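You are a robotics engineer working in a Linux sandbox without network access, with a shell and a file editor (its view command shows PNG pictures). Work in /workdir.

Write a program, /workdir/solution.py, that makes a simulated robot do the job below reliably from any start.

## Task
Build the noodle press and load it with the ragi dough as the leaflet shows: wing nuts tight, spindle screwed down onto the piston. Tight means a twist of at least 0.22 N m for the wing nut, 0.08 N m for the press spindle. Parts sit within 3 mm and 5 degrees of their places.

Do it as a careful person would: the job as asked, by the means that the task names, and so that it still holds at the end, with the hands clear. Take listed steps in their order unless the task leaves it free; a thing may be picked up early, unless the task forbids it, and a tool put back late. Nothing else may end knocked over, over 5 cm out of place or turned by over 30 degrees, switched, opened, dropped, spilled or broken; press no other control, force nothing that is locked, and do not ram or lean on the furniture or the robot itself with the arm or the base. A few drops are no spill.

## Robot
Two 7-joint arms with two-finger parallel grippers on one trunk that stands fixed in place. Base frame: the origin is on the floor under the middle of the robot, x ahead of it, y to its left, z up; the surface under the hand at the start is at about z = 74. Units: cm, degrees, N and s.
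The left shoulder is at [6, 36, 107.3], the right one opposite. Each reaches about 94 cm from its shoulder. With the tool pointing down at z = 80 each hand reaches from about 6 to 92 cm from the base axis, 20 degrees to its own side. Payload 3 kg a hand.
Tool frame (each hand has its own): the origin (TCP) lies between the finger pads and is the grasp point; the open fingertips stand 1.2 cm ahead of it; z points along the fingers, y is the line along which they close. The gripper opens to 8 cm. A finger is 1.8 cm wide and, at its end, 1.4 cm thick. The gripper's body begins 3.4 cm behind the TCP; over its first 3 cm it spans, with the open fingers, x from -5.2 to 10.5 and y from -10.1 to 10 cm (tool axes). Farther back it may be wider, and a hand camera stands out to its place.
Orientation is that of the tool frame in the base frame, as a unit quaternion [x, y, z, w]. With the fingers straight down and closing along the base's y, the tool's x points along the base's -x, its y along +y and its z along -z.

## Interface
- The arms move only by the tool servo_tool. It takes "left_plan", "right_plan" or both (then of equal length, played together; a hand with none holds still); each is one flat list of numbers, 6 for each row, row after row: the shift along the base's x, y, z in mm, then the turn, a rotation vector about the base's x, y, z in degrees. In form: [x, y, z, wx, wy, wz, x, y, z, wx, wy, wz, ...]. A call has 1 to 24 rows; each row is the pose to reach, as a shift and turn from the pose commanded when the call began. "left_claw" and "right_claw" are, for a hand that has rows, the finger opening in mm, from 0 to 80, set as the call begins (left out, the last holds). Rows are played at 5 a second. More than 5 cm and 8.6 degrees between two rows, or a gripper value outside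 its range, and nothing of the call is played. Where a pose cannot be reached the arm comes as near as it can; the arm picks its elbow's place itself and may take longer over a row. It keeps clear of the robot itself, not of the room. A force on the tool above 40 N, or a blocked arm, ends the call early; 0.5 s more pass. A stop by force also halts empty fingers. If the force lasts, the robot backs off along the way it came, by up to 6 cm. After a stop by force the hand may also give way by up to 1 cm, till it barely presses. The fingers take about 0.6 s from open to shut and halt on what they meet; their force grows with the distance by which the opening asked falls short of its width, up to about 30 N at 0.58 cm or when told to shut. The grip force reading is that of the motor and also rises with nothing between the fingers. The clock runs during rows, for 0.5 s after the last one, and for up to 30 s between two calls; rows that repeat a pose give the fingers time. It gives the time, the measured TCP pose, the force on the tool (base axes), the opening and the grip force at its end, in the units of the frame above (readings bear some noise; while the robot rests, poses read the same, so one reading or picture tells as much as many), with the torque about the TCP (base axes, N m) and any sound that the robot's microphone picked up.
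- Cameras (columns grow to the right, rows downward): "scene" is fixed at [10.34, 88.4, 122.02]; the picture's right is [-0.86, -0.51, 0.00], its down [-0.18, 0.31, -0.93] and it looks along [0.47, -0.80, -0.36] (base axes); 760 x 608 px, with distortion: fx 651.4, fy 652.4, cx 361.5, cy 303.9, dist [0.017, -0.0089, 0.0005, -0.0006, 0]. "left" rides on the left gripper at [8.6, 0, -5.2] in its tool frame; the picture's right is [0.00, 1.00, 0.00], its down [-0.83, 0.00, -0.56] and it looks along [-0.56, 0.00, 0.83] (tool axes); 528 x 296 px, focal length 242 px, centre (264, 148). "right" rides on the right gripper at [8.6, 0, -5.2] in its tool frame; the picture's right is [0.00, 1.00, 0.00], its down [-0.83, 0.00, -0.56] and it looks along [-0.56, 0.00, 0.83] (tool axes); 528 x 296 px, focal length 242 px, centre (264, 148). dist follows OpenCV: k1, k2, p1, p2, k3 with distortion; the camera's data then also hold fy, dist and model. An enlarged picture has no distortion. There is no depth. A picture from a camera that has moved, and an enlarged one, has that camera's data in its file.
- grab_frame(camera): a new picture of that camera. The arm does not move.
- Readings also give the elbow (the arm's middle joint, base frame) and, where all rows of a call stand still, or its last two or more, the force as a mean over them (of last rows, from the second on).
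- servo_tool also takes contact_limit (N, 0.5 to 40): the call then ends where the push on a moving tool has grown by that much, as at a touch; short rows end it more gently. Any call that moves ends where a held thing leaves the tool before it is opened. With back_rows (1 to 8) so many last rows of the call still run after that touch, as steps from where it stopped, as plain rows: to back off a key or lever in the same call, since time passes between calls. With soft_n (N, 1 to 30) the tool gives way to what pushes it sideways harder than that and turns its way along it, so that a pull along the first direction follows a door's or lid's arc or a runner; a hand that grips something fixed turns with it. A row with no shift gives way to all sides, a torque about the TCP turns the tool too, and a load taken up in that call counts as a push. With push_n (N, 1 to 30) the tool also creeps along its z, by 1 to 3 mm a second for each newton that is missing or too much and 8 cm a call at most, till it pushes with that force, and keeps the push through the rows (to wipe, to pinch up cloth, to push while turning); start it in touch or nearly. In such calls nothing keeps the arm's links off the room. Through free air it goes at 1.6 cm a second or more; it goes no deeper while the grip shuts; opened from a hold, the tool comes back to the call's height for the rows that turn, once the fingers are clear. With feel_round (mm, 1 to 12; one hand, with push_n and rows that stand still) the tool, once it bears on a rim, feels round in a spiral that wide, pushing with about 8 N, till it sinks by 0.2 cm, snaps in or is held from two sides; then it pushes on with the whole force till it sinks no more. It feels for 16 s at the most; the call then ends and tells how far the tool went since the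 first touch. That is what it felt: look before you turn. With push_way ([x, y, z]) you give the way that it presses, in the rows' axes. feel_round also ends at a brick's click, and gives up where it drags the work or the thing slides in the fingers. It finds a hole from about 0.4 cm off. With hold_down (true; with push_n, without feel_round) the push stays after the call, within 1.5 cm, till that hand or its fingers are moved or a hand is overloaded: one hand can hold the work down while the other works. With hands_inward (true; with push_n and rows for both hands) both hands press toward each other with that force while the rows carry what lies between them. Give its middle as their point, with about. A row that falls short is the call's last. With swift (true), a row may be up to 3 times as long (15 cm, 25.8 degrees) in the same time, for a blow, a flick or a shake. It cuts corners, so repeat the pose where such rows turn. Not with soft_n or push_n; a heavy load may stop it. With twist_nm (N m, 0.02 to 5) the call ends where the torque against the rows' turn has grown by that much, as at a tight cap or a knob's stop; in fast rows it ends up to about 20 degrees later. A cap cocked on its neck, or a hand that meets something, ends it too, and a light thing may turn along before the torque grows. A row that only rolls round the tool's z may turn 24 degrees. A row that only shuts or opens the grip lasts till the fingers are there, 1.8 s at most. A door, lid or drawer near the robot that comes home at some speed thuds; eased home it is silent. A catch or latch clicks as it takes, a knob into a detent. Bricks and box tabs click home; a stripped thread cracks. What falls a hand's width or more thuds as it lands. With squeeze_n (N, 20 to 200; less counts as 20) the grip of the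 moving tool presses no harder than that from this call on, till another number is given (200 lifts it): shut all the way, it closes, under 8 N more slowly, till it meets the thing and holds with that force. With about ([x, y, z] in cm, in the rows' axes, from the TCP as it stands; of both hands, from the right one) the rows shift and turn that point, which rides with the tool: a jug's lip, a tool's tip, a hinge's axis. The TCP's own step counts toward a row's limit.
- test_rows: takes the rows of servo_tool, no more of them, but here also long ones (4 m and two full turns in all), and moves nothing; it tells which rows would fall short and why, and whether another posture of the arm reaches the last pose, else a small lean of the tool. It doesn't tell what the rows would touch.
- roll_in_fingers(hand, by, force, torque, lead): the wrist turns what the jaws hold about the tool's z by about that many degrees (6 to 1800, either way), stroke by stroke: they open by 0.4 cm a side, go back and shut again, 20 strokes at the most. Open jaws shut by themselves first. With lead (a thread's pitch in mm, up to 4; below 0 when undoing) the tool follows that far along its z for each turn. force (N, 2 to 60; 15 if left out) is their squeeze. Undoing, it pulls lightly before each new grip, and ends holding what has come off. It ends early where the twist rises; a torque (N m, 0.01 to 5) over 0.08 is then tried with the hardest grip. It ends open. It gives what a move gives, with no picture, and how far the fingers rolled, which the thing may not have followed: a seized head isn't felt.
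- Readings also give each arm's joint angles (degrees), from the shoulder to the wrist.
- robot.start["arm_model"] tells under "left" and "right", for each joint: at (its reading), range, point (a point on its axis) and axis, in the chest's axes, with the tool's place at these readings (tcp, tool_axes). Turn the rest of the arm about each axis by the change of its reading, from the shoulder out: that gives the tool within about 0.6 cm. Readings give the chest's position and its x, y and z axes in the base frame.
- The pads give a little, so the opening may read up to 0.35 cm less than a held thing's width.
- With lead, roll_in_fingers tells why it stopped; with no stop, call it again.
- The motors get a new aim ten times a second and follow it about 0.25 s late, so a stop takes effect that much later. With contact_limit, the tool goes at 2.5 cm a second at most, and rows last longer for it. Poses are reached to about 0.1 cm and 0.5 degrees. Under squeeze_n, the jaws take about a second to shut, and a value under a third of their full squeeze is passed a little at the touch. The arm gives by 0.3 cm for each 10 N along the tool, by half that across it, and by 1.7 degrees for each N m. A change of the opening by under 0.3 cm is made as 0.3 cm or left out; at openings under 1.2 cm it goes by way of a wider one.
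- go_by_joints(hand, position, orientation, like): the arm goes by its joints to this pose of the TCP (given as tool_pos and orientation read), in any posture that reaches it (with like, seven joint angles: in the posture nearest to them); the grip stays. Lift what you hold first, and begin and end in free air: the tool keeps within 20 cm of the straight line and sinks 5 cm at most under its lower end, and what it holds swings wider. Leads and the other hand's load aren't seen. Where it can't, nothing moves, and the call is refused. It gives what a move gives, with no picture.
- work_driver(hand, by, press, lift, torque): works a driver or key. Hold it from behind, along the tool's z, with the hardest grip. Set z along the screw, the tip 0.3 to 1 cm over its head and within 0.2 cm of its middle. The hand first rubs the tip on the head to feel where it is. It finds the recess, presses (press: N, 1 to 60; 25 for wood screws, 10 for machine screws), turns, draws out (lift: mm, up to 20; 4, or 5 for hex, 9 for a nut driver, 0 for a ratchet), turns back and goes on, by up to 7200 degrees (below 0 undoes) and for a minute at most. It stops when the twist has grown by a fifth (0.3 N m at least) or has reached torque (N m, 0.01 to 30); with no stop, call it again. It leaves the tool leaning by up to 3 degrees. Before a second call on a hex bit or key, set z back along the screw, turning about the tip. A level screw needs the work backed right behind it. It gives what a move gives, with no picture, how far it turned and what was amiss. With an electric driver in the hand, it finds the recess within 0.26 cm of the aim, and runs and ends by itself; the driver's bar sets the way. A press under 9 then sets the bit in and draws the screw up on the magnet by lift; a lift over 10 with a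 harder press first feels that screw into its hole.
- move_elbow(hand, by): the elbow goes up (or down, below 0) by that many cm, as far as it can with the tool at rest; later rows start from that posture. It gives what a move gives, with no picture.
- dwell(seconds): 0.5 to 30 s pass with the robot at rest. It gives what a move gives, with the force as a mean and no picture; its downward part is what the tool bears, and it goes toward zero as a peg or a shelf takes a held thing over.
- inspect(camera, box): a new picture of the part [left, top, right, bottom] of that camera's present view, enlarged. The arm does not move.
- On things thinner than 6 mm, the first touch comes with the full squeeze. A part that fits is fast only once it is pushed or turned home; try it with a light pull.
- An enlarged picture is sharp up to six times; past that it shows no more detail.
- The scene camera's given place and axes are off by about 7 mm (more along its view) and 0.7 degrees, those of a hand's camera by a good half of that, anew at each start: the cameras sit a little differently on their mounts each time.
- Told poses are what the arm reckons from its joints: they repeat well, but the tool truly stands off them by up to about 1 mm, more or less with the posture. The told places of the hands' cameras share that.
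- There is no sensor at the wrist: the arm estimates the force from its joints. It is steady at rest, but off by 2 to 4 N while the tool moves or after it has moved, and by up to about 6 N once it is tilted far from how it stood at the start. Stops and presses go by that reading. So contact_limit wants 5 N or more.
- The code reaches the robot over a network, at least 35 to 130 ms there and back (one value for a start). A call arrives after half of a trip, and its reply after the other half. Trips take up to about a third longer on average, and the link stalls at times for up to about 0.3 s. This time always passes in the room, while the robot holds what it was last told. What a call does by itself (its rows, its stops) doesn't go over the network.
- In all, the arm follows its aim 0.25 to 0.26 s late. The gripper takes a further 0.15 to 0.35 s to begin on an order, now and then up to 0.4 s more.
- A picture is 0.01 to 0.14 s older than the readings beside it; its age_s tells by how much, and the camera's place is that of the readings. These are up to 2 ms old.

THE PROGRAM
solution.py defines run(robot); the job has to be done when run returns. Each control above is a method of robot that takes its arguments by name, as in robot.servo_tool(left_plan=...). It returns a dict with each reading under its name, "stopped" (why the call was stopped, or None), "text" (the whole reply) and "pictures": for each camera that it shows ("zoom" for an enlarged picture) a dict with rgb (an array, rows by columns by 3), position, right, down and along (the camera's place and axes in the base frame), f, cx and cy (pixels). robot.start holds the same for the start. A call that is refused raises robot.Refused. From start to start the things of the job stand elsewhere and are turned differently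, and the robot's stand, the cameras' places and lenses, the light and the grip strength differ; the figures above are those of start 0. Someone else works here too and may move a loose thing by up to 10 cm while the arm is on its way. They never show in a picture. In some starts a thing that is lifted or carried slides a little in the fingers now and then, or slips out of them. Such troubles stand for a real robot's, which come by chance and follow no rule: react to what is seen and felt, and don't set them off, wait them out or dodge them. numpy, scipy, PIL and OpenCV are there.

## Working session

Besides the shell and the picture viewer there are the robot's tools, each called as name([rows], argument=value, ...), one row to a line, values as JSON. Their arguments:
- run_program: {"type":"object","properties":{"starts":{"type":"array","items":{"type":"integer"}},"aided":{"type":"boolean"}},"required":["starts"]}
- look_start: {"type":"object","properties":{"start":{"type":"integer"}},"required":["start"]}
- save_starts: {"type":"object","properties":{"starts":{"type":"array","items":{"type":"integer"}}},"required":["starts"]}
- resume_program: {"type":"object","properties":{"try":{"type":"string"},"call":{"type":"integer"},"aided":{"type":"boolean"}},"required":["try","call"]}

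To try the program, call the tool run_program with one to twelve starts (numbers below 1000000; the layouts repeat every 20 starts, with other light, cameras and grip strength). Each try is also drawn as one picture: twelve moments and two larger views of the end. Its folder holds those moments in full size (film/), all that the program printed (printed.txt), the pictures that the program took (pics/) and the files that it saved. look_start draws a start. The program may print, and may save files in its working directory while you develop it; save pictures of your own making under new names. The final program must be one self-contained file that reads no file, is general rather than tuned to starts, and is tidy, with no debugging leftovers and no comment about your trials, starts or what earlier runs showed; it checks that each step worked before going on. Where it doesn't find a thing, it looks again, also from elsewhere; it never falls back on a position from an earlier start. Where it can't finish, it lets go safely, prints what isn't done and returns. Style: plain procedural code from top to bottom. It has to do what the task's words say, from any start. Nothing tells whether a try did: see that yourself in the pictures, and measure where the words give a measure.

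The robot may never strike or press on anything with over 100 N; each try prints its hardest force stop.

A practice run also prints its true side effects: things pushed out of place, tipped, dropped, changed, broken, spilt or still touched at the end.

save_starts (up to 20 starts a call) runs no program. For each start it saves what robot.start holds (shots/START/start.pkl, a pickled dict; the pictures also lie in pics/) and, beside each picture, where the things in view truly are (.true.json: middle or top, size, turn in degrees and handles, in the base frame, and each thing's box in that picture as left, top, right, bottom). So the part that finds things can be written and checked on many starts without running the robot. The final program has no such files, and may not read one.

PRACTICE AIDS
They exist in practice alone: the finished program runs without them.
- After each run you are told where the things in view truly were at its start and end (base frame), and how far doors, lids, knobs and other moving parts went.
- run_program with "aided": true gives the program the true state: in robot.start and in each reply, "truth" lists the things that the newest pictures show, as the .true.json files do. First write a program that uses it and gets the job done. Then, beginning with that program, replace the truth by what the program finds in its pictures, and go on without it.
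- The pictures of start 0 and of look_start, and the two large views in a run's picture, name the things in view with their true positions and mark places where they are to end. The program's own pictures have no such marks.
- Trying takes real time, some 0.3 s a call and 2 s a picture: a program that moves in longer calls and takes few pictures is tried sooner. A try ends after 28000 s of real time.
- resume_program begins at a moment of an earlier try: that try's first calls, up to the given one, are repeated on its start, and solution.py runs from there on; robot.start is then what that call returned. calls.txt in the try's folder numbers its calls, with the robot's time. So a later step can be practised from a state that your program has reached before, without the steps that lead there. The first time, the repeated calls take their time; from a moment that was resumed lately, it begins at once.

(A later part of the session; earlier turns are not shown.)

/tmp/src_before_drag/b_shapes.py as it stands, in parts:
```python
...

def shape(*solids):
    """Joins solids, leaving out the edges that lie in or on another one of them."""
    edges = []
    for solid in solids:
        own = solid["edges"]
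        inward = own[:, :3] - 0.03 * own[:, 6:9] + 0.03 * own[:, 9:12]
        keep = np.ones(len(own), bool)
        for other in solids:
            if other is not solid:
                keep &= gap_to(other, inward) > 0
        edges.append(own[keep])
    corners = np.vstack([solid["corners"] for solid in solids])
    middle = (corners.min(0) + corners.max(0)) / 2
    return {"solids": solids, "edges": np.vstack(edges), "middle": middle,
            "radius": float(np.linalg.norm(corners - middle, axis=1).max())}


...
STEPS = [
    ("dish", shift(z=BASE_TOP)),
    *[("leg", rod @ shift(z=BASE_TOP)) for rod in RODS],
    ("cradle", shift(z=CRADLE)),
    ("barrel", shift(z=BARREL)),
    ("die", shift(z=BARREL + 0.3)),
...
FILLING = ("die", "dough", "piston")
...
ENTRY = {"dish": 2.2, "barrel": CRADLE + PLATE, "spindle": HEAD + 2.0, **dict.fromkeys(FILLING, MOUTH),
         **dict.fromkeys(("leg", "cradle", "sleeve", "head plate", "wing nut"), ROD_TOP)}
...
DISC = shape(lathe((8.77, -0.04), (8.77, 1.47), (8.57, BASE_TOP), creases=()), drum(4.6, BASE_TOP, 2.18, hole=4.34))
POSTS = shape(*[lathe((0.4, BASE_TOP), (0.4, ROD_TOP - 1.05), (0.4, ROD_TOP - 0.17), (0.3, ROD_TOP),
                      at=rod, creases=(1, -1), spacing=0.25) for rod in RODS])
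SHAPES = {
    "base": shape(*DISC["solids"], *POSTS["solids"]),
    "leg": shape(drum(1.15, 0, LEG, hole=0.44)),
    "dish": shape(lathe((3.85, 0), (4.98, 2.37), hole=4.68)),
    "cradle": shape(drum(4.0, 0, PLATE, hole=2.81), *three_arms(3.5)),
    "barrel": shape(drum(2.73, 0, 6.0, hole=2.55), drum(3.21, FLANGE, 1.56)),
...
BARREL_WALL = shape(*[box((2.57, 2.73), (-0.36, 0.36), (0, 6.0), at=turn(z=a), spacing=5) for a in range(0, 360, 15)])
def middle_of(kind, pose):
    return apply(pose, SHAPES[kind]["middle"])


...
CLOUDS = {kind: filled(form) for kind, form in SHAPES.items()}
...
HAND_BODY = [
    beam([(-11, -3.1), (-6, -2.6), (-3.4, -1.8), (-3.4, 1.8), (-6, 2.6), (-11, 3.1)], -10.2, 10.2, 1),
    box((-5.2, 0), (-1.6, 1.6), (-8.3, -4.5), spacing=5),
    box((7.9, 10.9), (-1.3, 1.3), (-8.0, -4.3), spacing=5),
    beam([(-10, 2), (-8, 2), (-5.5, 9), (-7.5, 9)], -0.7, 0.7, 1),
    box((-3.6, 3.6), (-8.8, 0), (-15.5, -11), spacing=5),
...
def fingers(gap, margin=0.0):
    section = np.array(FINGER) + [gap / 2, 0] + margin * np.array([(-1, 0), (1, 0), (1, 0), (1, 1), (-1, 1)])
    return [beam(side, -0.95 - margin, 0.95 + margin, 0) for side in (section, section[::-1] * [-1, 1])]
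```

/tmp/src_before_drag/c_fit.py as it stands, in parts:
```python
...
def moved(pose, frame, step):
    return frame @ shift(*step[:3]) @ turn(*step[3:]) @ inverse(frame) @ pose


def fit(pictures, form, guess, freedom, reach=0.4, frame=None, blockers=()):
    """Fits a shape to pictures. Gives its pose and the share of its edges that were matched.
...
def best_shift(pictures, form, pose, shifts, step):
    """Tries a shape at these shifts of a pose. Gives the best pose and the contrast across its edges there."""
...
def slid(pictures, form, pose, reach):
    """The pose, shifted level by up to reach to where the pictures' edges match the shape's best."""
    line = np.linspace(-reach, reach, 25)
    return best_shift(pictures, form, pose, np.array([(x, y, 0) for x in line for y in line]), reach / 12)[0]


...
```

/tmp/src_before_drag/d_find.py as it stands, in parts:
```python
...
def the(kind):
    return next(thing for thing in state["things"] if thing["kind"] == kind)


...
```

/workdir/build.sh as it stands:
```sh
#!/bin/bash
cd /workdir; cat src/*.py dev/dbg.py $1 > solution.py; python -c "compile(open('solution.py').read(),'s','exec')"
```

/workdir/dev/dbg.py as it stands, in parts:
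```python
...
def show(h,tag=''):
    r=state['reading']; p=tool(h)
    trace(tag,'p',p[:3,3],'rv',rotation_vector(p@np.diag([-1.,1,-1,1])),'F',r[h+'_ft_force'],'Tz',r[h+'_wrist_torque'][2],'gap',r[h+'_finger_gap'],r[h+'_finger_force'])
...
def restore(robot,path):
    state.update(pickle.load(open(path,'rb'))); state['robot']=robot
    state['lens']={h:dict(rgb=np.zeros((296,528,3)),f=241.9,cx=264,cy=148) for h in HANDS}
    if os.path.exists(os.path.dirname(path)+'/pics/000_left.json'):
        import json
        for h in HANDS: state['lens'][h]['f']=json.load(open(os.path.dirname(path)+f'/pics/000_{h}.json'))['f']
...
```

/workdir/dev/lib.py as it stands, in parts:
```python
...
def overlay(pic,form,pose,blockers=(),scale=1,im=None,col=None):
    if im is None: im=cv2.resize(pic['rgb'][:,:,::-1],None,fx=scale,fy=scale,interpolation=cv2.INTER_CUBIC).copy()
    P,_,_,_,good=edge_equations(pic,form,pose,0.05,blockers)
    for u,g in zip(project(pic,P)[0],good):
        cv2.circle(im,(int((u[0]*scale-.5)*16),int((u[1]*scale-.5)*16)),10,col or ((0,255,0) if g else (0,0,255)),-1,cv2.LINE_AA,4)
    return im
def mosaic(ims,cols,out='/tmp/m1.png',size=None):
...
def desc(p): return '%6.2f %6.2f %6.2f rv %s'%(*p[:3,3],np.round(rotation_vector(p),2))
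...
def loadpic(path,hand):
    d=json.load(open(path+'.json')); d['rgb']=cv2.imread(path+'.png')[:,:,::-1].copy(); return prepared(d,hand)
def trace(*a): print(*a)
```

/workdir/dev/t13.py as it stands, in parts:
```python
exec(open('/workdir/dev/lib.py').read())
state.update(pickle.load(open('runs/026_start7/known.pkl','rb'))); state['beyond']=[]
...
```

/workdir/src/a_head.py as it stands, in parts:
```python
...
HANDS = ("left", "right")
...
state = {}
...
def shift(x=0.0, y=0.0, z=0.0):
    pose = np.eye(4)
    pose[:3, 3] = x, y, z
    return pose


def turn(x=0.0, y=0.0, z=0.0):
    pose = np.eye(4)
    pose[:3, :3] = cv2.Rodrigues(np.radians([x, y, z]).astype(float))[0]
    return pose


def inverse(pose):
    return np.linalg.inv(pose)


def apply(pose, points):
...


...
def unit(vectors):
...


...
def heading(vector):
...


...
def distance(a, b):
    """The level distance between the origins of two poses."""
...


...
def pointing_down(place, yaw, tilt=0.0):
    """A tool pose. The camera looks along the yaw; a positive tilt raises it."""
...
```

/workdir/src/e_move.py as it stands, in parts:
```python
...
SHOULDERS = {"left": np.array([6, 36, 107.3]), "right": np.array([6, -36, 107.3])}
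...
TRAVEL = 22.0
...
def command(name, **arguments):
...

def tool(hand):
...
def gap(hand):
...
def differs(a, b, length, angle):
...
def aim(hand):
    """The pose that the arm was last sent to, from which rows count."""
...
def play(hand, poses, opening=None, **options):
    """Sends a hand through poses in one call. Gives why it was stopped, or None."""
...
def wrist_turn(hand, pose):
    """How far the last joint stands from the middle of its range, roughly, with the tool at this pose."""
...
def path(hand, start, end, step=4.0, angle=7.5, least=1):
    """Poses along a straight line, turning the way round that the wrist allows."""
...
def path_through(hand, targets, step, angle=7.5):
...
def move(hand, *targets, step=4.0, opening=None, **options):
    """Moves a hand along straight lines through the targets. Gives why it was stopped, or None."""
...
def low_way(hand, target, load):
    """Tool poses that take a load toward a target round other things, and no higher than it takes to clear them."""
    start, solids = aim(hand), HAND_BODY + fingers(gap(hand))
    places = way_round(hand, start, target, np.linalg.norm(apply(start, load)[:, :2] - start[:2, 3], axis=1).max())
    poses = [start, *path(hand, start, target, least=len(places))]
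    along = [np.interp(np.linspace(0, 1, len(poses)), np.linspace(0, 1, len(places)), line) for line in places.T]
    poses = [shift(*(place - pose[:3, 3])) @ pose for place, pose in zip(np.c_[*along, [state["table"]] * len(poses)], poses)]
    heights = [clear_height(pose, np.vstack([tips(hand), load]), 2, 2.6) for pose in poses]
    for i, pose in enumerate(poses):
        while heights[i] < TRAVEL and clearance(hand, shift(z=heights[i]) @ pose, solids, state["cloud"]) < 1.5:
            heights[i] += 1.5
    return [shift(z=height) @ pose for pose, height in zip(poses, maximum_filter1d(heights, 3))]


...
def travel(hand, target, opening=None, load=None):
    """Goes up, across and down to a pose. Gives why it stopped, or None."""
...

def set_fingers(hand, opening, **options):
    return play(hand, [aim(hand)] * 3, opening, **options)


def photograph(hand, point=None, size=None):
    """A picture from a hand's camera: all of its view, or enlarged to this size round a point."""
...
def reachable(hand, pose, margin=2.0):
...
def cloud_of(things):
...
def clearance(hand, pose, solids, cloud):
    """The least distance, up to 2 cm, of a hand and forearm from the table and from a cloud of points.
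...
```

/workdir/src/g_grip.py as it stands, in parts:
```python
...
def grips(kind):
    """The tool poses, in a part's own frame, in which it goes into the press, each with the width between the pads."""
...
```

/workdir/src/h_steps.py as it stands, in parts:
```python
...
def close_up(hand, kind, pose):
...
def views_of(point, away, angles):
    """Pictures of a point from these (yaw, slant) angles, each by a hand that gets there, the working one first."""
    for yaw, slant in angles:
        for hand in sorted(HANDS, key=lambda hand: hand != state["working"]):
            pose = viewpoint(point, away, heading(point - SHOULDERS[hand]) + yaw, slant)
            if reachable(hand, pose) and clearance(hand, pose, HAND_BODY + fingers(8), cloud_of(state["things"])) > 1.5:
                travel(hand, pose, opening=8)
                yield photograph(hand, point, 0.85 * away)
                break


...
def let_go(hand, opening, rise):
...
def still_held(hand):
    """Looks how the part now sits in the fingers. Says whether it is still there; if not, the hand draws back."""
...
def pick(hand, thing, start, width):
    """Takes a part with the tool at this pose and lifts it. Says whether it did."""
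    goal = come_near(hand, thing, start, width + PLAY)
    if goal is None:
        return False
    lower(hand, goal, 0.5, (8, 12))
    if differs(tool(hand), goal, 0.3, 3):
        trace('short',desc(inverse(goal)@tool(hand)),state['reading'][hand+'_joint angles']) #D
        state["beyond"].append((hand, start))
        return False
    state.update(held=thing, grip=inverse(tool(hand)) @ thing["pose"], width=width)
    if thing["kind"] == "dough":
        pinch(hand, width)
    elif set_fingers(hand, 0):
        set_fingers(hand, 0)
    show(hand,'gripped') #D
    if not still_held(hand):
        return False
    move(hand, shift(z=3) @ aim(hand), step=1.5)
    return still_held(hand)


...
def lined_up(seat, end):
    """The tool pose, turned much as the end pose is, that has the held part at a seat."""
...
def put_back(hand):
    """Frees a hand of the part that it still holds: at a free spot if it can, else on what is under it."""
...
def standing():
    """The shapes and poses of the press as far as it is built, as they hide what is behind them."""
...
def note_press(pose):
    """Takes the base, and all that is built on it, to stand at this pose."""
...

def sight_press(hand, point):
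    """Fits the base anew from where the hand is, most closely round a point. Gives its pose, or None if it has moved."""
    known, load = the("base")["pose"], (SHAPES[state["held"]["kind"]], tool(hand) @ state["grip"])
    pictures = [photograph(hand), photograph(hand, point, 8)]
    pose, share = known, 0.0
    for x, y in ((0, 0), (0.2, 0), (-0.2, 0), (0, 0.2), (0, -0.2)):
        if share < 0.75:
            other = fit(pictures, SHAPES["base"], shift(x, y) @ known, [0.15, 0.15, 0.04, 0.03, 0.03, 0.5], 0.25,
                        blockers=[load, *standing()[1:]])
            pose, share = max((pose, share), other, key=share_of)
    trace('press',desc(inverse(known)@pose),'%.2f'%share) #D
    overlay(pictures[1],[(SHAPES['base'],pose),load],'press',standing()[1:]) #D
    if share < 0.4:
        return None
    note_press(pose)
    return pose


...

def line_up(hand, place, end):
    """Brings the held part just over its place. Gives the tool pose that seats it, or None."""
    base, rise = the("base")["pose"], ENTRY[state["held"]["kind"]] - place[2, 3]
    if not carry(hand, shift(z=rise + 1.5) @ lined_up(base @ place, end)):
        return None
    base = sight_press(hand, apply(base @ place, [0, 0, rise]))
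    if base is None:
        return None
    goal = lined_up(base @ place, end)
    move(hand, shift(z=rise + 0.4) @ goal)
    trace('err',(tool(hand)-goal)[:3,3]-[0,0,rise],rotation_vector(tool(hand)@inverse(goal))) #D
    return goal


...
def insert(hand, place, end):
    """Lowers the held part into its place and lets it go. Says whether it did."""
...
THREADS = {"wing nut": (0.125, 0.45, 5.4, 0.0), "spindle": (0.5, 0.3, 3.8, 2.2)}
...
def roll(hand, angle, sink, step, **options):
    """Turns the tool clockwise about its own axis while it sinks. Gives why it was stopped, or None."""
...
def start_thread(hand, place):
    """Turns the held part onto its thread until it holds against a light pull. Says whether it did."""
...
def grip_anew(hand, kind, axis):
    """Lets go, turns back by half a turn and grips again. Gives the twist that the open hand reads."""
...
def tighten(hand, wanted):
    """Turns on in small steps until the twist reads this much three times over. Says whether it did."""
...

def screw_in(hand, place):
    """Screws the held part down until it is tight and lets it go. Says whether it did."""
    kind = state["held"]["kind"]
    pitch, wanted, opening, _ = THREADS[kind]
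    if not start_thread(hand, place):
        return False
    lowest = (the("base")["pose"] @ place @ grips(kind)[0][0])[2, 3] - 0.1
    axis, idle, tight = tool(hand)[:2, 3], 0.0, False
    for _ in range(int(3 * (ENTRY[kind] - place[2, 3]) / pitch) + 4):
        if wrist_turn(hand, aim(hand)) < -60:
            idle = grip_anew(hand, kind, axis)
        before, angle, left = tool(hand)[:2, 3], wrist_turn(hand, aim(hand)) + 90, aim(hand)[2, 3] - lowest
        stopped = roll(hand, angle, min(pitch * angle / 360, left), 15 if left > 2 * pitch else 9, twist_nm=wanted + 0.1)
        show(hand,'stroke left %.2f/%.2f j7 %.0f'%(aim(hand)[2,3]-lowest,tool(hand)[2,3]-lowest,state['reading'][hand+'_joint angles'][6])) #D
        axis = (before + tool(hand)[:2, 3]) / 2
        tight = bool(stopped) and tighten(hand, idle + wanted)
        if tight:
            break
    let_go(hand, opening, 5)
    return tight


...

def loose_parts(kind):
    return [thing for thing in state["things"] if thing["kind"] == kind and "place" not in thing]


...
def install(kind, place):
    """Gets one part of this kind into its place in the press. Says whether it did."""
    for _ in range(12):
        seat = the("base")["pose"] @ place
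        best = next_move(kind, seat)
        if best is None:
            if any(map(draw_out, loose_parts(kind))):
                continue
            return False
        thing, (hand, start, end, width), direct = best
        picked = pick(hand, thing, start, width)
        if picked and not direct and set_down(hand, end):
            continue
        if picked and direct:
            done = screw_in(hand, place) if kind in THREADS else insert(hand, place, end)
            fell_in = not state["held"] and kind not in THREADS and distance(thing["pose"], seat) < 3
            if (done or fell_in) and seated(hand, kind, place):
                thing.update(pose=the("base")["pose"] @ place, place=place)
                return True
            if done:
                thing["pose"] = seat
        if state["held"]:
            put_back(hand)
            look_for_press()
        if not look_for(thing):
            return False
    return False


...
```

```bash
cd /workdir && cp -r src /tmp/src_047 && cat > /tmp/e.py <<'EOF'
import sys; sys.path.insert(0,'/workdir/dev'); from sub import *
sub('b_shapes.py','''def shape(*solids):''','''def placed(solid, pose):
    edges = solid["edges"]
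    vectors = [edges[:, i:i + 3] @ pose[:3, :3].T for i in (3, 6, 9)]
    return {"edges": np.c_[apply(pose, edges[:, :3]), *vectors, edges[:, 12]], "planes": solid["planes"] @ inverse(pose),
            "corners": apply(pose, solid["corners"])}


def shape(*solids):''')
cut('h_steps.py','def sight_press(','def line_up(','''def search_press(pictures, guess, sweep):
    """Fits the press, as far as it is built, from a guess that is a little off and turned by up to sweep."""
    form = shape(*(placed(solid, thing["place"]) for thing in state["things"]
                   if "place" in thing and thing["kind"] not in (*FILLING, *THREADS) for solid in SHAPES[thing["kind"]]["solids"]))
    nudges = np.array([(x, y, 0) for x, y in product(np.linspace(-0.6, 0.6, 9), repeat=2)])
    turned = [best_shift(pictures, form, guess @ turn(z=yaw), nudges, 0.15) for yaw in np.arange(-sweep, sweep + 1, 2.0)]
    return max((fit(pictures, form, pose, [0.5, 0.5, 0.1, 0.05, 0.05, 3], 0.3)
                for pose, _ in sorted(turned, key=share_of)[-3:]), key=share_of)


def sight_press(hand, point):
    """Fits the base anew from where the hand is, most closely round a point. Gives its pose, or None if it has moved."""
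    known, load = the("base")["pose"], (SHAPES[state["held"]["kind"]], tool(hand) @ state["grip"])
    pictures = [photograph(hand), photograph(hand, point, 8)]
    for picture in pictures:
        picture["blockers"].append(load)
    pose, share = known, 0.0
    for offset in ((0, 0), (0.2, 0), (-0.2, 0), (0, 0.2), (0, -0.2), None):
        if share < 0.75:
            note_press(shift(*offset) @ known if offset else search_press(pictures, known, 8)[0])
            other = fit(pictures, SHAPES["base"], the("base")["pose"], [0.15, 0.15, 0.04, 0.03, 0.03, 0.5], 0.25,
                        blockers=standing()[1:])
            pose, share = max((pose, share), other, key=share_of)
    trace('press',desc(inverse(known)@pose),'%.2f'%share) #D
    overlay(pictures[1],[(SHAPES['base'],pose),load],'press',standing()[1:]) #D
    note_press(pose)
    return pose if share > 0.4 else None


def look_for_press():
    """Finds the press again after it may have been moved."""
    known = the("base")["pose"]
    pictures = list(views_of(known[:3, 3] + [0, 0, 6], 44, ((0, 30), (45, 35), (-45, 35))))
    pose, share = search_press(pictures, known, 8)
    if share < 0.7:
        rough = fit(pictures, DISC, slid(pictures, DISC, slid(pictures, DISC, known, 12), 1.5), [1, 1, 0.1, 0.1, 0.1, 0.01])[0]
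        pose, share = max((pose, share), search_press(pictures, rough, 60), key=share_of)
    trace('look_for_press',desc(inverse(known)@pose),'%.2f'%share) #D
    note_press(pose)


''')
cut('h_steps.py','def screw_in(','def loose_parts(','''def screw_home(hand, place):
    """Screws the held part down its thread and lets it go. Says whether it got tight, and did so at its place."""
    kind = state["held"]["kind"]
    pitch, wanted, opening, _ = THREADS[kind]
    lowest = (the("base")["pose"] @ place @ grips(kind)[0][0])[2, 3] - 0.1
    axes, idle, tight = [tool(hand)[:2, 3]], 0.0, False
    for _ in range(int(3 * (ENTRY[kind] - place[2, 3]) / pitch) + 4):
        if wrist_turn(hand, aim(hand)) < -60:
            idle = grip_anew(hand, kind, np.mean(axes, 0))
        before, angle, left = tool(hand)[:2, 3], wrist_turn(hand, aim(hand)) + 90, aim(hand)[2, 3] - lowest
        stopped = roll(hand, angle, min(pitch * angle / 360, left), 15 if left > 2 * pitch else 9, twist_nm=wanted + 0.1)
        show(hand,'stroke left %.2f/%.2f j7 %.0f'%(aim(hand)[2,3]-lowest,tool(hand)[2,3]-lowest,state['reading'][hand+'_joint angles'][6])) #D
        axes += [before, tool(hand)[:2, 3]]
        tight = bool(stopped) and tighten(hand, idle + wanted)
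        if tight:
            break
    home = tight and tool(hand)[2, 3] < lowest + 0.4 + pitch and gap(hand) > 1.2
    let_go(hand, opening, 5)
    return home


# ---------------------------------------------------------------- the job

def seen_in_place(hand, kind, place):
    seat = the("base")["pose"] @ place
    around = [(POSTS, the("base")["pose"]), *(item for item in standing()[1:] if item[0] is BARREL_WALL or kind not in FILLING)]
    for picture in chain([close_up(hand, kind, seat)], views_of(middle_of(kind, seat), 26, ((0, 3), (50, 25), (-50, 25)))):
        pose, share = fit([picture], SHAPES[kind], seat, [0.15, 0.15, 0.1, 1, 1, 3], 0.35, blockers=around)
        trace('seated',kind,desc(inverse(seat)@pose),'%.2f'%share); overlay(picture,[(SHAPES[kind],pose)],'seated '+kind,around) #D
        if share > (0.8 if kind == "die" else 0.55) and not differs(pose, seat, 0.45, 5):
            return True
    return False


def seated(hand, kind, place):
    """Whether a part of this kind is seen to sit in its place, even if the press has shifted."""
    if seen_in_place(hand, kind, place):
        return True
    look_for_press()
    return seen_in_place(state["working"], kind, place)


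''')
cut('h_steps.py','''        if picked and direct:
''','''        if state["held"]:
            put_back(hand)''','''        if picked and direct and kind in THREADS:
            if start_thread(hand, place):
                thing.update(pose=the("base")["pose"] @ place, place=place)
                return screw_home(hand, place)
        elif picked and direct:
            done = insert(hand, place, end)
            fell_in = not state["held"] and distance(thing["pose"], seat) < 3
            if (done or fell_in) and seated(hand, kind, place):
                thing.update(pose=the("base")["pose"] @ place, place=place)
                return True
            if done:
                thing["pose"] = seat
''')
sub('h_steps.py','''    elif set_fingers(hand, 0):
        set_fingers(hand, 0)
''','''    else:
        set_fingers(hand, 0)
''')
sub('e_move.py','''def set_fingers(hand, opening, **options):
    return play(hand, [aim(hand)] * 3, opening, **options)
''','''def set_fingers(hand, opening):
    """Opens or shuts the fingers, and goes on with it if a stop has halted them."""
    for _ in range(3):
        if not play(hand, [aim(hand)] * 3, opening):
            break
''')
sub('h_steps.py','''            if reachable(hand, pose) and clearance(hand, pose, HAND_BODY + fingers(8), cloud_of(state["things"])) > 1.5:
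''','''            apart = np.linalg.norm((pose[:3, 3] - SHOULDERS[HANDS[hand == "left"]])[:2]) > 32
            if apart and reachable(hand, pose) and clearance(hand, pose, HAND_BODY + fingers(8), cloud_of(state["things"])) > 1.5:
''')
sub('e_move.py','''    for i, pose in enumerate(poses):
        while heights[i] < TRAVEL and clearance(hand, shift(z=heights[i]) @ pose, solids, state["cloud"]) < 1.5:
''','''    before, after = (max(0.3, clearance(hand, pose, solids, state["cloud"]) - 0.2) for pose in (start, target))
    for i, pose in enumerate(poses):
        margin = min(1.5, before + 0.15 * i, after + 0.15 * (len(poses) - 1 - i))
        while heights[i] < TRAVEL and clearance(hand, shift(z=heights[i]) @ pose, solids, state["cloud"]) < margin:
''')
EOF
python /tmp/e.py; grep -n "set_fingers(.*=" src/*.py; sed -n '/^def install/,/^def withdraw/p' src/h_steps.py; cat dev/lib.py; ls runs/047_start27/pics | wc -l; ls runs/047_start27/pics | sed -n 1,12p
```

```text
def install(kind, place):
    """Gets one part of this kind into its place in the press. Says whether it did."""
    for _ in range(12):
        seat = the("base")["pose"] @ place
        best = next_move(kind, seat)
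        if best is None:
            if any(map(draw_out, loose_parts(kind))):
                continue
            return False
        thing, (hand, start, end, width), direct = best
        picked = pick(hand, thing, start, width)
        if picked and not direct and set_down(hand, end):
            continue
        if picked and direct and kind in THREADS:
            if start_thread(hand, place):
                thing.update(pose=the("base")["pose"] @ place, place=place)
                return screw_home(hand, place)
        elif picked and direct:
            done = insert(hand, place, end)
            fell_in = not state["held"] and distance(thing["pose"], seat) < 3
            if (done or fell_in) and seated(hand, kind, place):
                thing.update(pose=the("base")["pose"] @ place, place=place)
                return True
            if done:
                thing["pose"] = seat
        if state["held"]:
            put_back(hand)
            look_for_press()
        if not look_for(thing):
            return False
    return False


def withdraw():
import sys,glob,pickle,json,time
import numpy as np
np.set_printoptions(precision=3,suppress=True,linewidth=200)
for _f in sorted(glob.glob('/workdir/src/*.py')): exec(compile(open(_f).read(),_f,'exec'))
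state['mount']={h:np.eye(4) for h in HANDS}; state['table']=74.0; state['things']=[]
def overlay(pic,form,pose,blockers=(),scale=1,im=None,col=None):
    if im is None: im=cv2.resize(pic['rgb'][:,:,::-1],None,fx=scale,fy=scale,interpolation=cv2.INTER_CUBIC).copy()
    P,_,_,_,good=edge_equations(pic,form,pose,0.05,blockers)
    for u,g in zip(project(pic,P)[0],good):
        cv2.circle(im,(int((u[0]*scale-.5)*16),int((u[1]*scale-.5)*16)),10,col or ((0,255,0) if g else (0,0,255)),-1,cv2.LINE_AA,4)
    return im
def mosaic(ims,cols,out='/tmp/m1.png',size=None):
    if size is None: size=(max(i.shape[1] for i in ims),max(i.shape[0] for i in ims))
    t=[]
    for i in ims:
        s=min(size[0]/i.shape[1],size[1]/i.shape[0])
        j=cv2.resize(i,None,fx=s,fy=s,interpolation=cv2.INTER_AREA if s<1 else cv2.INTER_CUBIC) if s!=1 else i
        c=np.zeros((size[1],size[0],3),np.uint8); c[:min(j.shape[0],size[1]),:min(j.shape[1],size[0])]=j[:size[1],:size[0]]; t.append(c)
    while len(t)%cols: t.append(np.zeros_like(t[0]))
    cv2.imwrite(out,np.vstack([np.hstack(t[i:i+cols]) for i in range(0,len(t),cols)]))
def desc(p): return '%6.2f %6.2f %6.2f rv %s'%(*p[:3,3],np.round(rotation_vector(p),2))
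NAMES={'press base':'base','steel noodle dish':'dish','barrel cradle':'cradle','head plate':'head plate','press barrel':'barrel','noodle die':'die','ragi dough':'dough','brass piston':'piston','black press leg':'leg','steel press sleeve':'sleeve','wing nut':'wing nut'}
import cv2
def loadpic(path,hand):
    d=json.load(open(path+'.json')); d['rgb']=cv2.imread(path+'.png')[:,:,::-1].copy(); return prepared(d,hand)
def trace(*a): print(*a)
494
000_left.json
000_left.png
000_right.json
000_right.png
000_scene.json
000_scene.png
008_zoom.json
008_zoom.png
012_zoom.json
012_zoom.png
015_zoom.json
015_zoom.png
```

```bash
cd /workdir && ls runs/047_start27/pics | grep png | awk -F_ '$1>=895 && $1<=975' | tr '\n' ' '; sed -n 894,907p runs/047_start27/calls.txt; cat runs/047_start27/pics/906_zoom.json
```

```text
896_zoom.png 901_zoom.png 903_zoom.png 906_zoom.png 908_zoom.png 912_zoom.png 922_zoom.png 924_zoom.png 927_zoom.png 929_zoom.png 935_zoom.png 939_zoom.png 943_zoom.png 957_zoom.png 960_zoom.png 965_zoom.png 968_zoom.png 971_zoom.png 974_zoom.png 894 1253.8 s servo_tool
895 1258.8 s go_by_joints
896 1260.3 s servo_tool
897 1261.3 s servo_tool
898 1261.3 s inspect
899 1263.7 s servo_tool
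900 1264.7 s servo_tool
901 1264.7 s inspect
902 1265.7 s servo_tool
903 1269.2 s go_by_joints
904 1270.3 s servo_tool
905 1271.3 s servo_tool
906 1271.3 s inspect
907 1276.7 s servo_tool
{"position": [44.98, 25.04, 78.8], "right": [0.6787, 0.7344, 0.0092], "down": [0.4974, -0.4688, 0.7301], "along": [0.5405, -0.4908, -0.6833], "f": 434.0, "cx": 262.2, "cy": 30.5, "age_s": 0.039}
```

```bash
cd /workdir && cat > dev/t23.py <<'EOF'
exec(open('dev/t14.py').read().split("if __name__")[0])
load('runs/047_start27/s14.pkl'); base=the('base')['pose']; print(desc(base))
for f in sorted(glob.glob('runs/047_start27/pics/*.json'),key=lambda f:int(f.split('/')[-1].split('_')[0])):
    d=json.load(open(f))
    if 'position' not in d: continue
    v=base[:3,3]+[0,0,6]-d['position']
    if abs(np.linalg.norm(v)-44)<1 and unit(v)@d['along']>0.995: print(f,d['position'],d['f'])
EOF
python dev/t23.py
```

```text
 65.59  15.71  74.04 rv [ 0.    0.   -0.68]
runs/047_start27/pics/957_zoom.json [44.74, 22.84, 118.3] 349.0
runs/047_start27/pics/960_zoom.json [43.03, 4.53, 116.22] 349.3
runs/047_start27/pics/965_zoom.json [54.38, 38.41, 116.14] 349.3
runs/047_start27/pics/1086_zoom.json [49.03, 1.36, 118.15] 350.9
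runs/047_start27/pics/1089_zoom.json [63.91, -9.35, 116.13] 349.3
runs/047_start27/pics/1094_zoom.json [40.46, 17.56, 116.14] 349.3
```

```bash
cd /workdir && cat > dev/t23.py <<'EOF'
exec(open('dev/t14.py').read().split("if __name__")[0])
def trace(*a): print(*a)
load('runs/047_start27/s14.pkl'); base=the('base')['pose'].copy()
pics=[loadpic('runs/047_start27/pics/%d_zoom'%n,h) for n,h in ((957,'left'),(960,'left'),(965,'left'))]
def views_of(*a): return pics
rng=np.random.default_rng(0)
for off,rot in ((0,0),(0.4,3),(0.5,-7),(3,0),(9,0),(9,20),(6,-40)):
    note_press(shift(*unit(rng.normal(size=2))*off)@base@turn(z=rot)); t=time.time()
    look_for_press(); print('   ',off,rot,'error',desc(inverse(base)@the('base')['pose']),'%.1fs'%(time.time()-t))
form = shape(*(placed(solid, thing["place"]) for thing in state["things"] if "place" in thing and thing["kind"] not in (*FILLING, *THREADS) for solid in SHAPES[thing["kind"]]["solids"]))
mosaic([overlay(p,form,the('base')['pose'],scale=2) for p in pics[:2]],1)
EOF
python dev/t23.py
```

```text
look_for_press   0.03   0.09   0.01 rv [-0.    0.02 -0.12] 0.77
    0 0 error   0.03   0.09   0.00 rv [ 0.    0.   -0.12] 4.3s
look_for_press  -0.35   0.04   0.01 rv [-0.    0.01 -3.06] 0.77
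    0.4 3 error   0.04   0.09   0.00 rv [ 0.    0.   -0.06] 4.4s
look_for_press   0.47  -0.13   0.01 rv [-0.    0.01  6.99] 0.77
    0.5 -7 error   0.03   0.09   0.00 rv [ 0.    0.   -0.01] 4.4s
look_for_press  -2.37  -1.70   0.01 rv [-0.    0.01 -0.11] 0.77
    3 0 error   0.03   0.09   0.00 rv [ 0.    0.   -0.11] 16.2s
look_for_press   4.31   8.01   0.01 rv [-0.    0.01 -0.11] 0.77
    9 0 error   0.03   0.09   0.00 rv [ 0.    0.   -0.11] 16.2s
look_for_press   8.34  -3.46   0.01 rv [  0.     0.01 -20.11] 0.77
    9 20 error   0.03   0.09   0.00 rv [ 0.    0.   -0.11] 16.3s
look_for_press   4.13   4.41   0.01 rv [-0.01  0.01 39.89] 0.77
    6 -40 error   0.03   0.09   0.00 rv [ 0.    0.   -0.11] 16.0s
```

```bash
cd /workdir && sed -i 's/    if share < 0.7:\n        rough/XX/' src/h_steps.py && python - <<'EOF'
import sys; sys.path.insert(0,'/workdir/dev'); from sub import *
sub('h_steps.py','''    if share < 0.7:
        rough''','''    if share < 0.6:
        rough''')
EOF
grep "saved s" runs/047_start30/trace.txt | awk '{printf "%s:%s ", $4,$7}'; echo
cat > dev/x21.py <<'EOF'
_line_up=line_up
def line_up(hand,place,end):
    kind=state['held']['kind']
    if DROPS.get(kind):
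        x,y,h,tilt=DROPS[kind].pop(0)
        p=pointing_down((x,y,74+h),heading(aim(hand)[:3,1])-90,tilt)
        if abs(wrist_turn(hand,p))>120 or tilt: p=pointing_down((x,y,74+h),heading(p[:3,3]-SHOULDERS[hand])+(0 if tilt>=0 else 0),tilt)
        travel(hand,p,load=apply(state["grip"], CLOUDS[kind]))
        set_fingers(hand,min(8,gap(hand)+2)); command('dwell',seconds=1)
        trace('DROP',kind,x,y,h,tilt)
        still_held(hand)
        return None
    return _line_up(hand,place,end)
def run(robot):
    restore(robot,PKL); state['reading']={**state['reading'],**robot.start}; state['aim']={}; state['beyond']=[]
    for n in NS:
        ok=install(*STEPS[n])
        trace('RESULT',STEPS[n][0],ok)
        if not ok: break
PKL='/workdir/runs/047_start30/s04.pkl'; NS=[5,6,7,8]
DROPS={'barrel':[(48,4,9,55)],'die':[(48,2,17,0),(50,-8,17,0)],'dough':[(48,2,17,0),(50,-10,7,50)],'piston':[(48,2,17,0),(50,-10,8,60)]}
EOF
./build.sh dev/x21.py
```

```text
s00:132 s01:156 s02:186 s03:209 s04:239 s05:267 s06:297 s07:333 s08:363 s09:394 s10:419 s11:447 s12:474 s13:637 s14:795 s15:938 s16:1020 
```

resume_program(try="047_start30", call=239, aided=true)

```text
start 30: the program ran to its end; ended at 702 s after 252 calls; force stops 1, the hardest at 40 N; side effects: none; picture: runs/048_start30/film.png
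truly, at the start (base frame, cm): press base middle [61.1, 4.9, 82.0], turned -90.0 degrees; steel noodle dish middle [42.3, 16.1, 75.2], turned 77.0 degrees; barrel cradle middle [65.2, 24.0, 75.8], turned -98.0 degrees; head plate middle [65.6, 43.1, 75.0], turned -21.0 degrees; press barrel middle [64.7, -21.0, 77.0], turned 64.0 degrees; noodle die middle [47.4, -5.0, 74.6], turned 99.0 degrees; ragi dough middle [44.0, -20.4, 75.9], turned -93.0 degrees; brass piston middle [53.2, -16.7, 75.6], turned -126.0 degrees; black press leg middle [70.1, -12.7, 76.7], turned 179.0 degrees; steel press sleeve middle [73.4, 6.5, 77.1], turned 31.0 degrees; black press leg middle [55.7, -10.6, 76.7], turned 175.0 degrees; steel press sleeve middle [64.4, -13.9, 77.1], turned 137.0 degrees; black press leg middle [45.7, 2.2, 76.7], turned -86.0 degrees; steel press sleeve middle [51.8, -28.4, 77.1], turned 138.0 degrees; wing nut middle [78.9, -26.8, 74.9], turned -58.0 degrees; wing nut middle [58.1, -33.8, 74.9], turned 60.0 degrees
truly, at the end (base frame, cm): press base middle [61.1, 4.8, 82.0], turned -89.0 degrees; steel noodle dish middle [61.1, 4.8, 77.0], turned 107.0 degrees; barrel cradle middle [62.8, 4.9, 81.7], turned -90.0 degrees; head plate middle [65.6, 43.1, 75.0], turned -21.0 degrees; press barrel middle [50.3, 8.0, 77.8], turned -148.0 degrees; noodle die middle [47.4, -5.0, 74.6], turned 99.0 degrees; ragi dough middle [44.0, -20.4, 75.9], turned -93.0 degrees; brass piston middle [53.2, -16.7, 75.6], turned -126.0 degrees; black press leg middle [57.6, 10.7, 78.5], turned -161.0 degrees; steel press sleeve middle [73.4, 6.5, 77.1], turned 31.0 degrees; black press leg middle [57.7, -1.1, 78.5], turned 176.0 degrees; steel press sleeve middle [64.4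, -13.9, 77.1], turned 137.0 degrees; black press leg middle [67.9, 4.9, 78.5], turned -66.0 degrees; steel press sleeve middle [51.8, -28.4, 77.1], turned 138.0 degrees; wing nut middle [78.9, -26.8, 74.9], turned -58.0 degrees; wing nut middle [58.1, -33.8, 74.9], turned 60.0 degrees
```

```bash
cd /workdir && cut -c1-200 runs/048_start30/trace.txt | head -70; ls runs/048_start30/*.jpg
```

```text
[248 363] sight barrel  -0.02   0.08   0.03 rv [-0.01 -0.   -0.84] 0.89
[250 366] sight barrel   0.01  -0.01   0.02 rv [ 0.02 -0.05  0.23] 0.96
[252 369] gripped p [ 64.66 -21.01  79.58] rv [ 0.24 -0.12 45.03] F [-0.1, 1.2, 1.3] Tz -0.08 gap 5.47 30.1
[253 369] held barrel   0.02   0.08   0.01 rv [0.15 0.04 0.18] 0.88 gap 5.47 TRUE err [-0.   -0.07 -0.  ] in tool [-0.03 -0.03  2.58] tilt 0/0.1
[255 370] held barrel   0.00   0.03  -0.01 rv [ 0.02 -0.07  0.07] 0.91 gap 5.47 TRUE err [-0.02 -0.04 -0.01] in tool [-0.05  0.03  2.56] tilt 0/0.2
[255 370] way 14 14 14 14 14 16 24 24 24 24 24 15 16 17 17
[257 377] STOP stopped in row 3 (right hand): the force on the tool passed its limit at 40 N (the readings are from
[258 378]    > servo_tool heard: thud
[259 380] DROP barrel 48 4 9 55
[273 397] spot find barrel [50.05 10.34 77.02] lean 84 0.14
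[273 397] spot find_leaning barrel [50.47  9.   78.09] lean 57 0.36
[273 397] spot find_leaning barrel [53.75  6.06 86.27] lean 72 0.19
[329 463] spot find barrel [49.06  8.14 76.91] lean 0 0.37
[343 496] spot find_leaning barrel [50.59  7.89 78.63] lean 58 0.38
[343 496] spot find_leaning barrel [52.18  8.95 86.43] lean 25 0.21
[343 496] spot find_leaning barrel [56.83  4.89 89.37] lean 58 0.20
[357 522] spot find barrel [49.51  7.6  77.1 ] lean 0 0.33
[357 522] spot find_leaning barrel [50.51  7.86 77.51] lean 75 0.22
[357 522] spot find_leaning barrel [60.58  5.47 85.61] lean 12 0.19
[417 596] spot find barrel [49.38  7.52 76.98] lean 0 0.37
[431 631] spot find_leaning barrel [52.38  8.82 86.26] lean 23 0.21
[431 631] spot find_leaning barrel [56.92  4.73 89.31] lean 59 0.18
[491 702] spot find barrel [50.14  8.2  77.08] lean 84 0.19
[491 702] LOOKED barrel False near [46.5   2.47 74.  ] est [46.5   2.47 77.  ] 0 [([50.3, 8.0, 77.8], 158)]
[491 702] RESULT barrel False
runs/048_start30/o0248_sight_barrel.jpg
runs/048_start30/o0250_sight_barrel.jpg
runs/048_start30/o0253_held_barrel.jpg
runs/048_start30/o0255_held_barrel.jpg
```

View /workdir/runs/048_start30/film/11_702s.png

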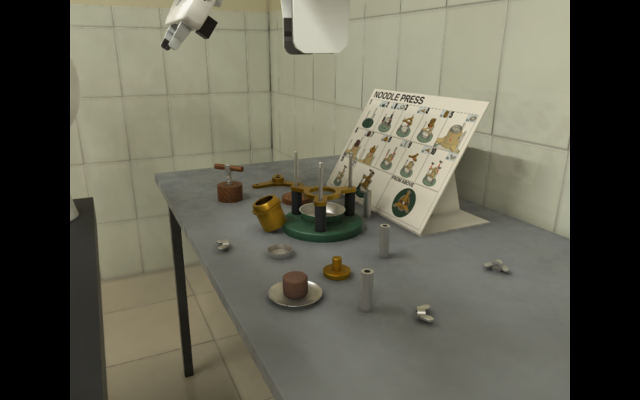

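```bash
cd /workdir && cat dev/drops.py; ls runs | sed 's/_.*//' | uniq -c | awk '$1>1{printf "%s(%s) ",$2,$1}'; python dev/drops.py 041 047 | cut -c1-170
```

```text
import re,glob,sys
for d in sorted(sum((glob.glob(f'/workdir/runs/{r}_start*') for r in sys.argv[1:]),[])):
    L=open(d+'/trace.txt').read().split('\n'); out=[]; n=0; g=None; last=None
    for i,l in enumerate(L):
        m=re.match(r'\[(\d+) (\d+)\] (.*)',l)
        if not m: continue
        c,t,s=int(m[1]),int(m[2]),m[3]
        if s.startswith('gripped'): n+=1; g=(t,re.search(r'gap (\S+)',s)[1]); k=0
        if s.startswith('held'):
            q=re.match(r'held (\D+?) +(-?\d\S+) +(\S+) +(\S+) rv \[(.*?)\] (\S+)',s); last=q[1]
            v=[float(q[j]) for j in (2,3,4)]; rv=[float(x) for x in q[5].split()]
            k+=1
            if k>1 and (abs(v[0])>0.25 or abs(v[2])>0.25 or max(map(abs,rv))>5): out.append('slide %s@%d gap %s %s %s'%(last,c,g[1],v,[round(x) for x in rv]))
        if 'left the tool' in s and g and last!='dough' and t-g[0]<60 and not any('pinch' in x for x in L[i:i+4]): out.append('DROP %s@%d gap %s after %ds'%(last,c,g[1],t-g[0]))
    print(d[-11:],n,'grips:','; '.join(out))
007(2) 008(10) 009(2) 017(2) 025(2) 026(2) 028(2) 031(4) 032(6) 033(8) 041(10) 047(10) /041_start0 22 grips: 
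041_start10 16 grips: DROP wing nut@634 gap 4.06 after 8s
041_start11 19 grips: 
041_start14 23 grips: slide head plate@460 gap 3.29 [0.05, 0.0, 0.04] [0, 0, -5]; slide wing nut@513 gap 4.05 [0.03, -0.03, -0.01] [-4, 10, 4]; DROP wing nut@532 gap 1.67
041_start15 21 grips: DROP piston@363 gap 1.54 after 2s; slide head plate@503 gap 3.21 [0.02, -0.01, 0.55] [0, 0, -1]
041_start16 25 grips: DROP wing nut@664 gap 1.67 after 3s; DROP wing nut@914 gap 1.67 after 2s
041_start17 22 grips: 
041_start18 19 grips: slide wing nut@505 gap 4.03 [-0.18, -0.12, 0.19] [-9, 15, 4]; slide wing nut@713 gap 1.63 [0.07, 0.06, 0.24] [-1, -13, 5]; DROP wing nut@834 gap 4.0
041_start19 29 grips: DROP leg@230 gap 2.26 after 2s; DROP sleeve@496 gap 1.76 after 1s; DROP sleeve@579 gap 1.71 after 3s; DROP wing nut@831 gap 1.66 after 3s; DROP wing
/041_start6 30 grips: DROP leg@212 gap 2.25 after 2s; DROP sleeve@544 gap 1.75 after 6s; DROP wing nut@849 gap 1.65 after 8s; DROP wing nut@922 gap 1.65 after 6s
047_start21 20 grips: 
047_start22 21 grips: 
047_start23 22 grips: DROP sleeve@375 gap 1.79 after 5s; DROP wing nut@676 gap 4.07 after 1s
047_start24 25 grips: DROP wing nut@502 gap 4.08 after 3s; slide wing nut@555 gap 4.08 [0.03, 0.06, 0.06] [5, 9, -3]; DROP wing nut@849 gap 1.68 after 4s; slide wing nut@
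047_start26 22 grips: slide dough@336 gap 3.6 [-0.04, -0.03, 0.15] [0, -5, 0]; DROP wing nut@655 gap 1.66 after 1s; DROP wing nut@778 gap 1.66 after 1s; DROP wing nut@803
047_start27 26 grips: 
047_start30 20 grips: slide wing nut@810 gap 4.05 [0.01, -0.03, -0.05] [-5, 12, 2]
047_start31 24 grips: DROP leg@161 gap 2.25 after 8s; DROP barrel@265 gap 5.48 after 1s
047_start34 22 grips: 
047_start38 26 grips: DROP barrel@258 gap 5.47 after 4s; DROP sleeve@404 gap 1.79 after 2s; DROP head plate@510 gap 3.33 after 2s
```

```bash
cd /workdir && cat > dev/x22.py <<'EOF'
_line_up=line_up
def line_up(hand,place,end):
    kind=state['held']['kind']
    if DROPS.get(kind,0)>0:
        DROPS[kind]-=1
        base, rise = the("base")["pose"], ENTRY[kind] - place[2, 3]
        target=shift(z=rise + 1.5) @ lined_up(base @ place, end)
        state["cloud"] = cloud_of([thing for thing in state["things"] if thing is not state["held"]])
        poses=path_through(hand,[*low_way(hand,target,apply(state["grip"], CLOUDS[kind])),target],3.0)
        low=[apply(p@state['grip'],CLOUDS[kind])[:,2].min()-74 for p in poses]
        ks=[i for i,h in enumerate(low) if h>6]
        k=int(RNG.choice(ks))
        if k: move(hand,*poses[:k],step=3.0)
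        play(hand,(poses[k:k+3]+[poses[min(k+2,len(poses)-1)]]*2),min(8,gap(hand)+1.0))
        trace('DROP',kind,'k %d/%d high %d'%(k,len(poses),len(ks)),'h %.0f'%low[k],'r %.1f'%distance(poses[k]@state['grip'],base))
        still_held(hand)
        return None
    return _line_up(hand,place,end)
_install=install
def install(kind,place):
    if kind=='wing nut' and not NUTS: return True
    ok=_install(kind,place)
    trace('RESULT',kind,ok)
    return ok
_run=run
def run(robot):
    global RNG,DROPS
    RNG=np.random.default_rng(int(robot.start['pictures']['left']['rgb'].sum())%100000)
    DROPS={k:int(RNG.random()<p) for k,p in P.items()}
    _run(robot)
NUTS=False
P={'dish':.4,'cradle':.4,'barrel':.5,'die':.6,'dough':.7,'piston':.8,'head plate':.8,'spindle':1}
EOF
./build.sh dev/x22.py
```

```text
(no output)
```

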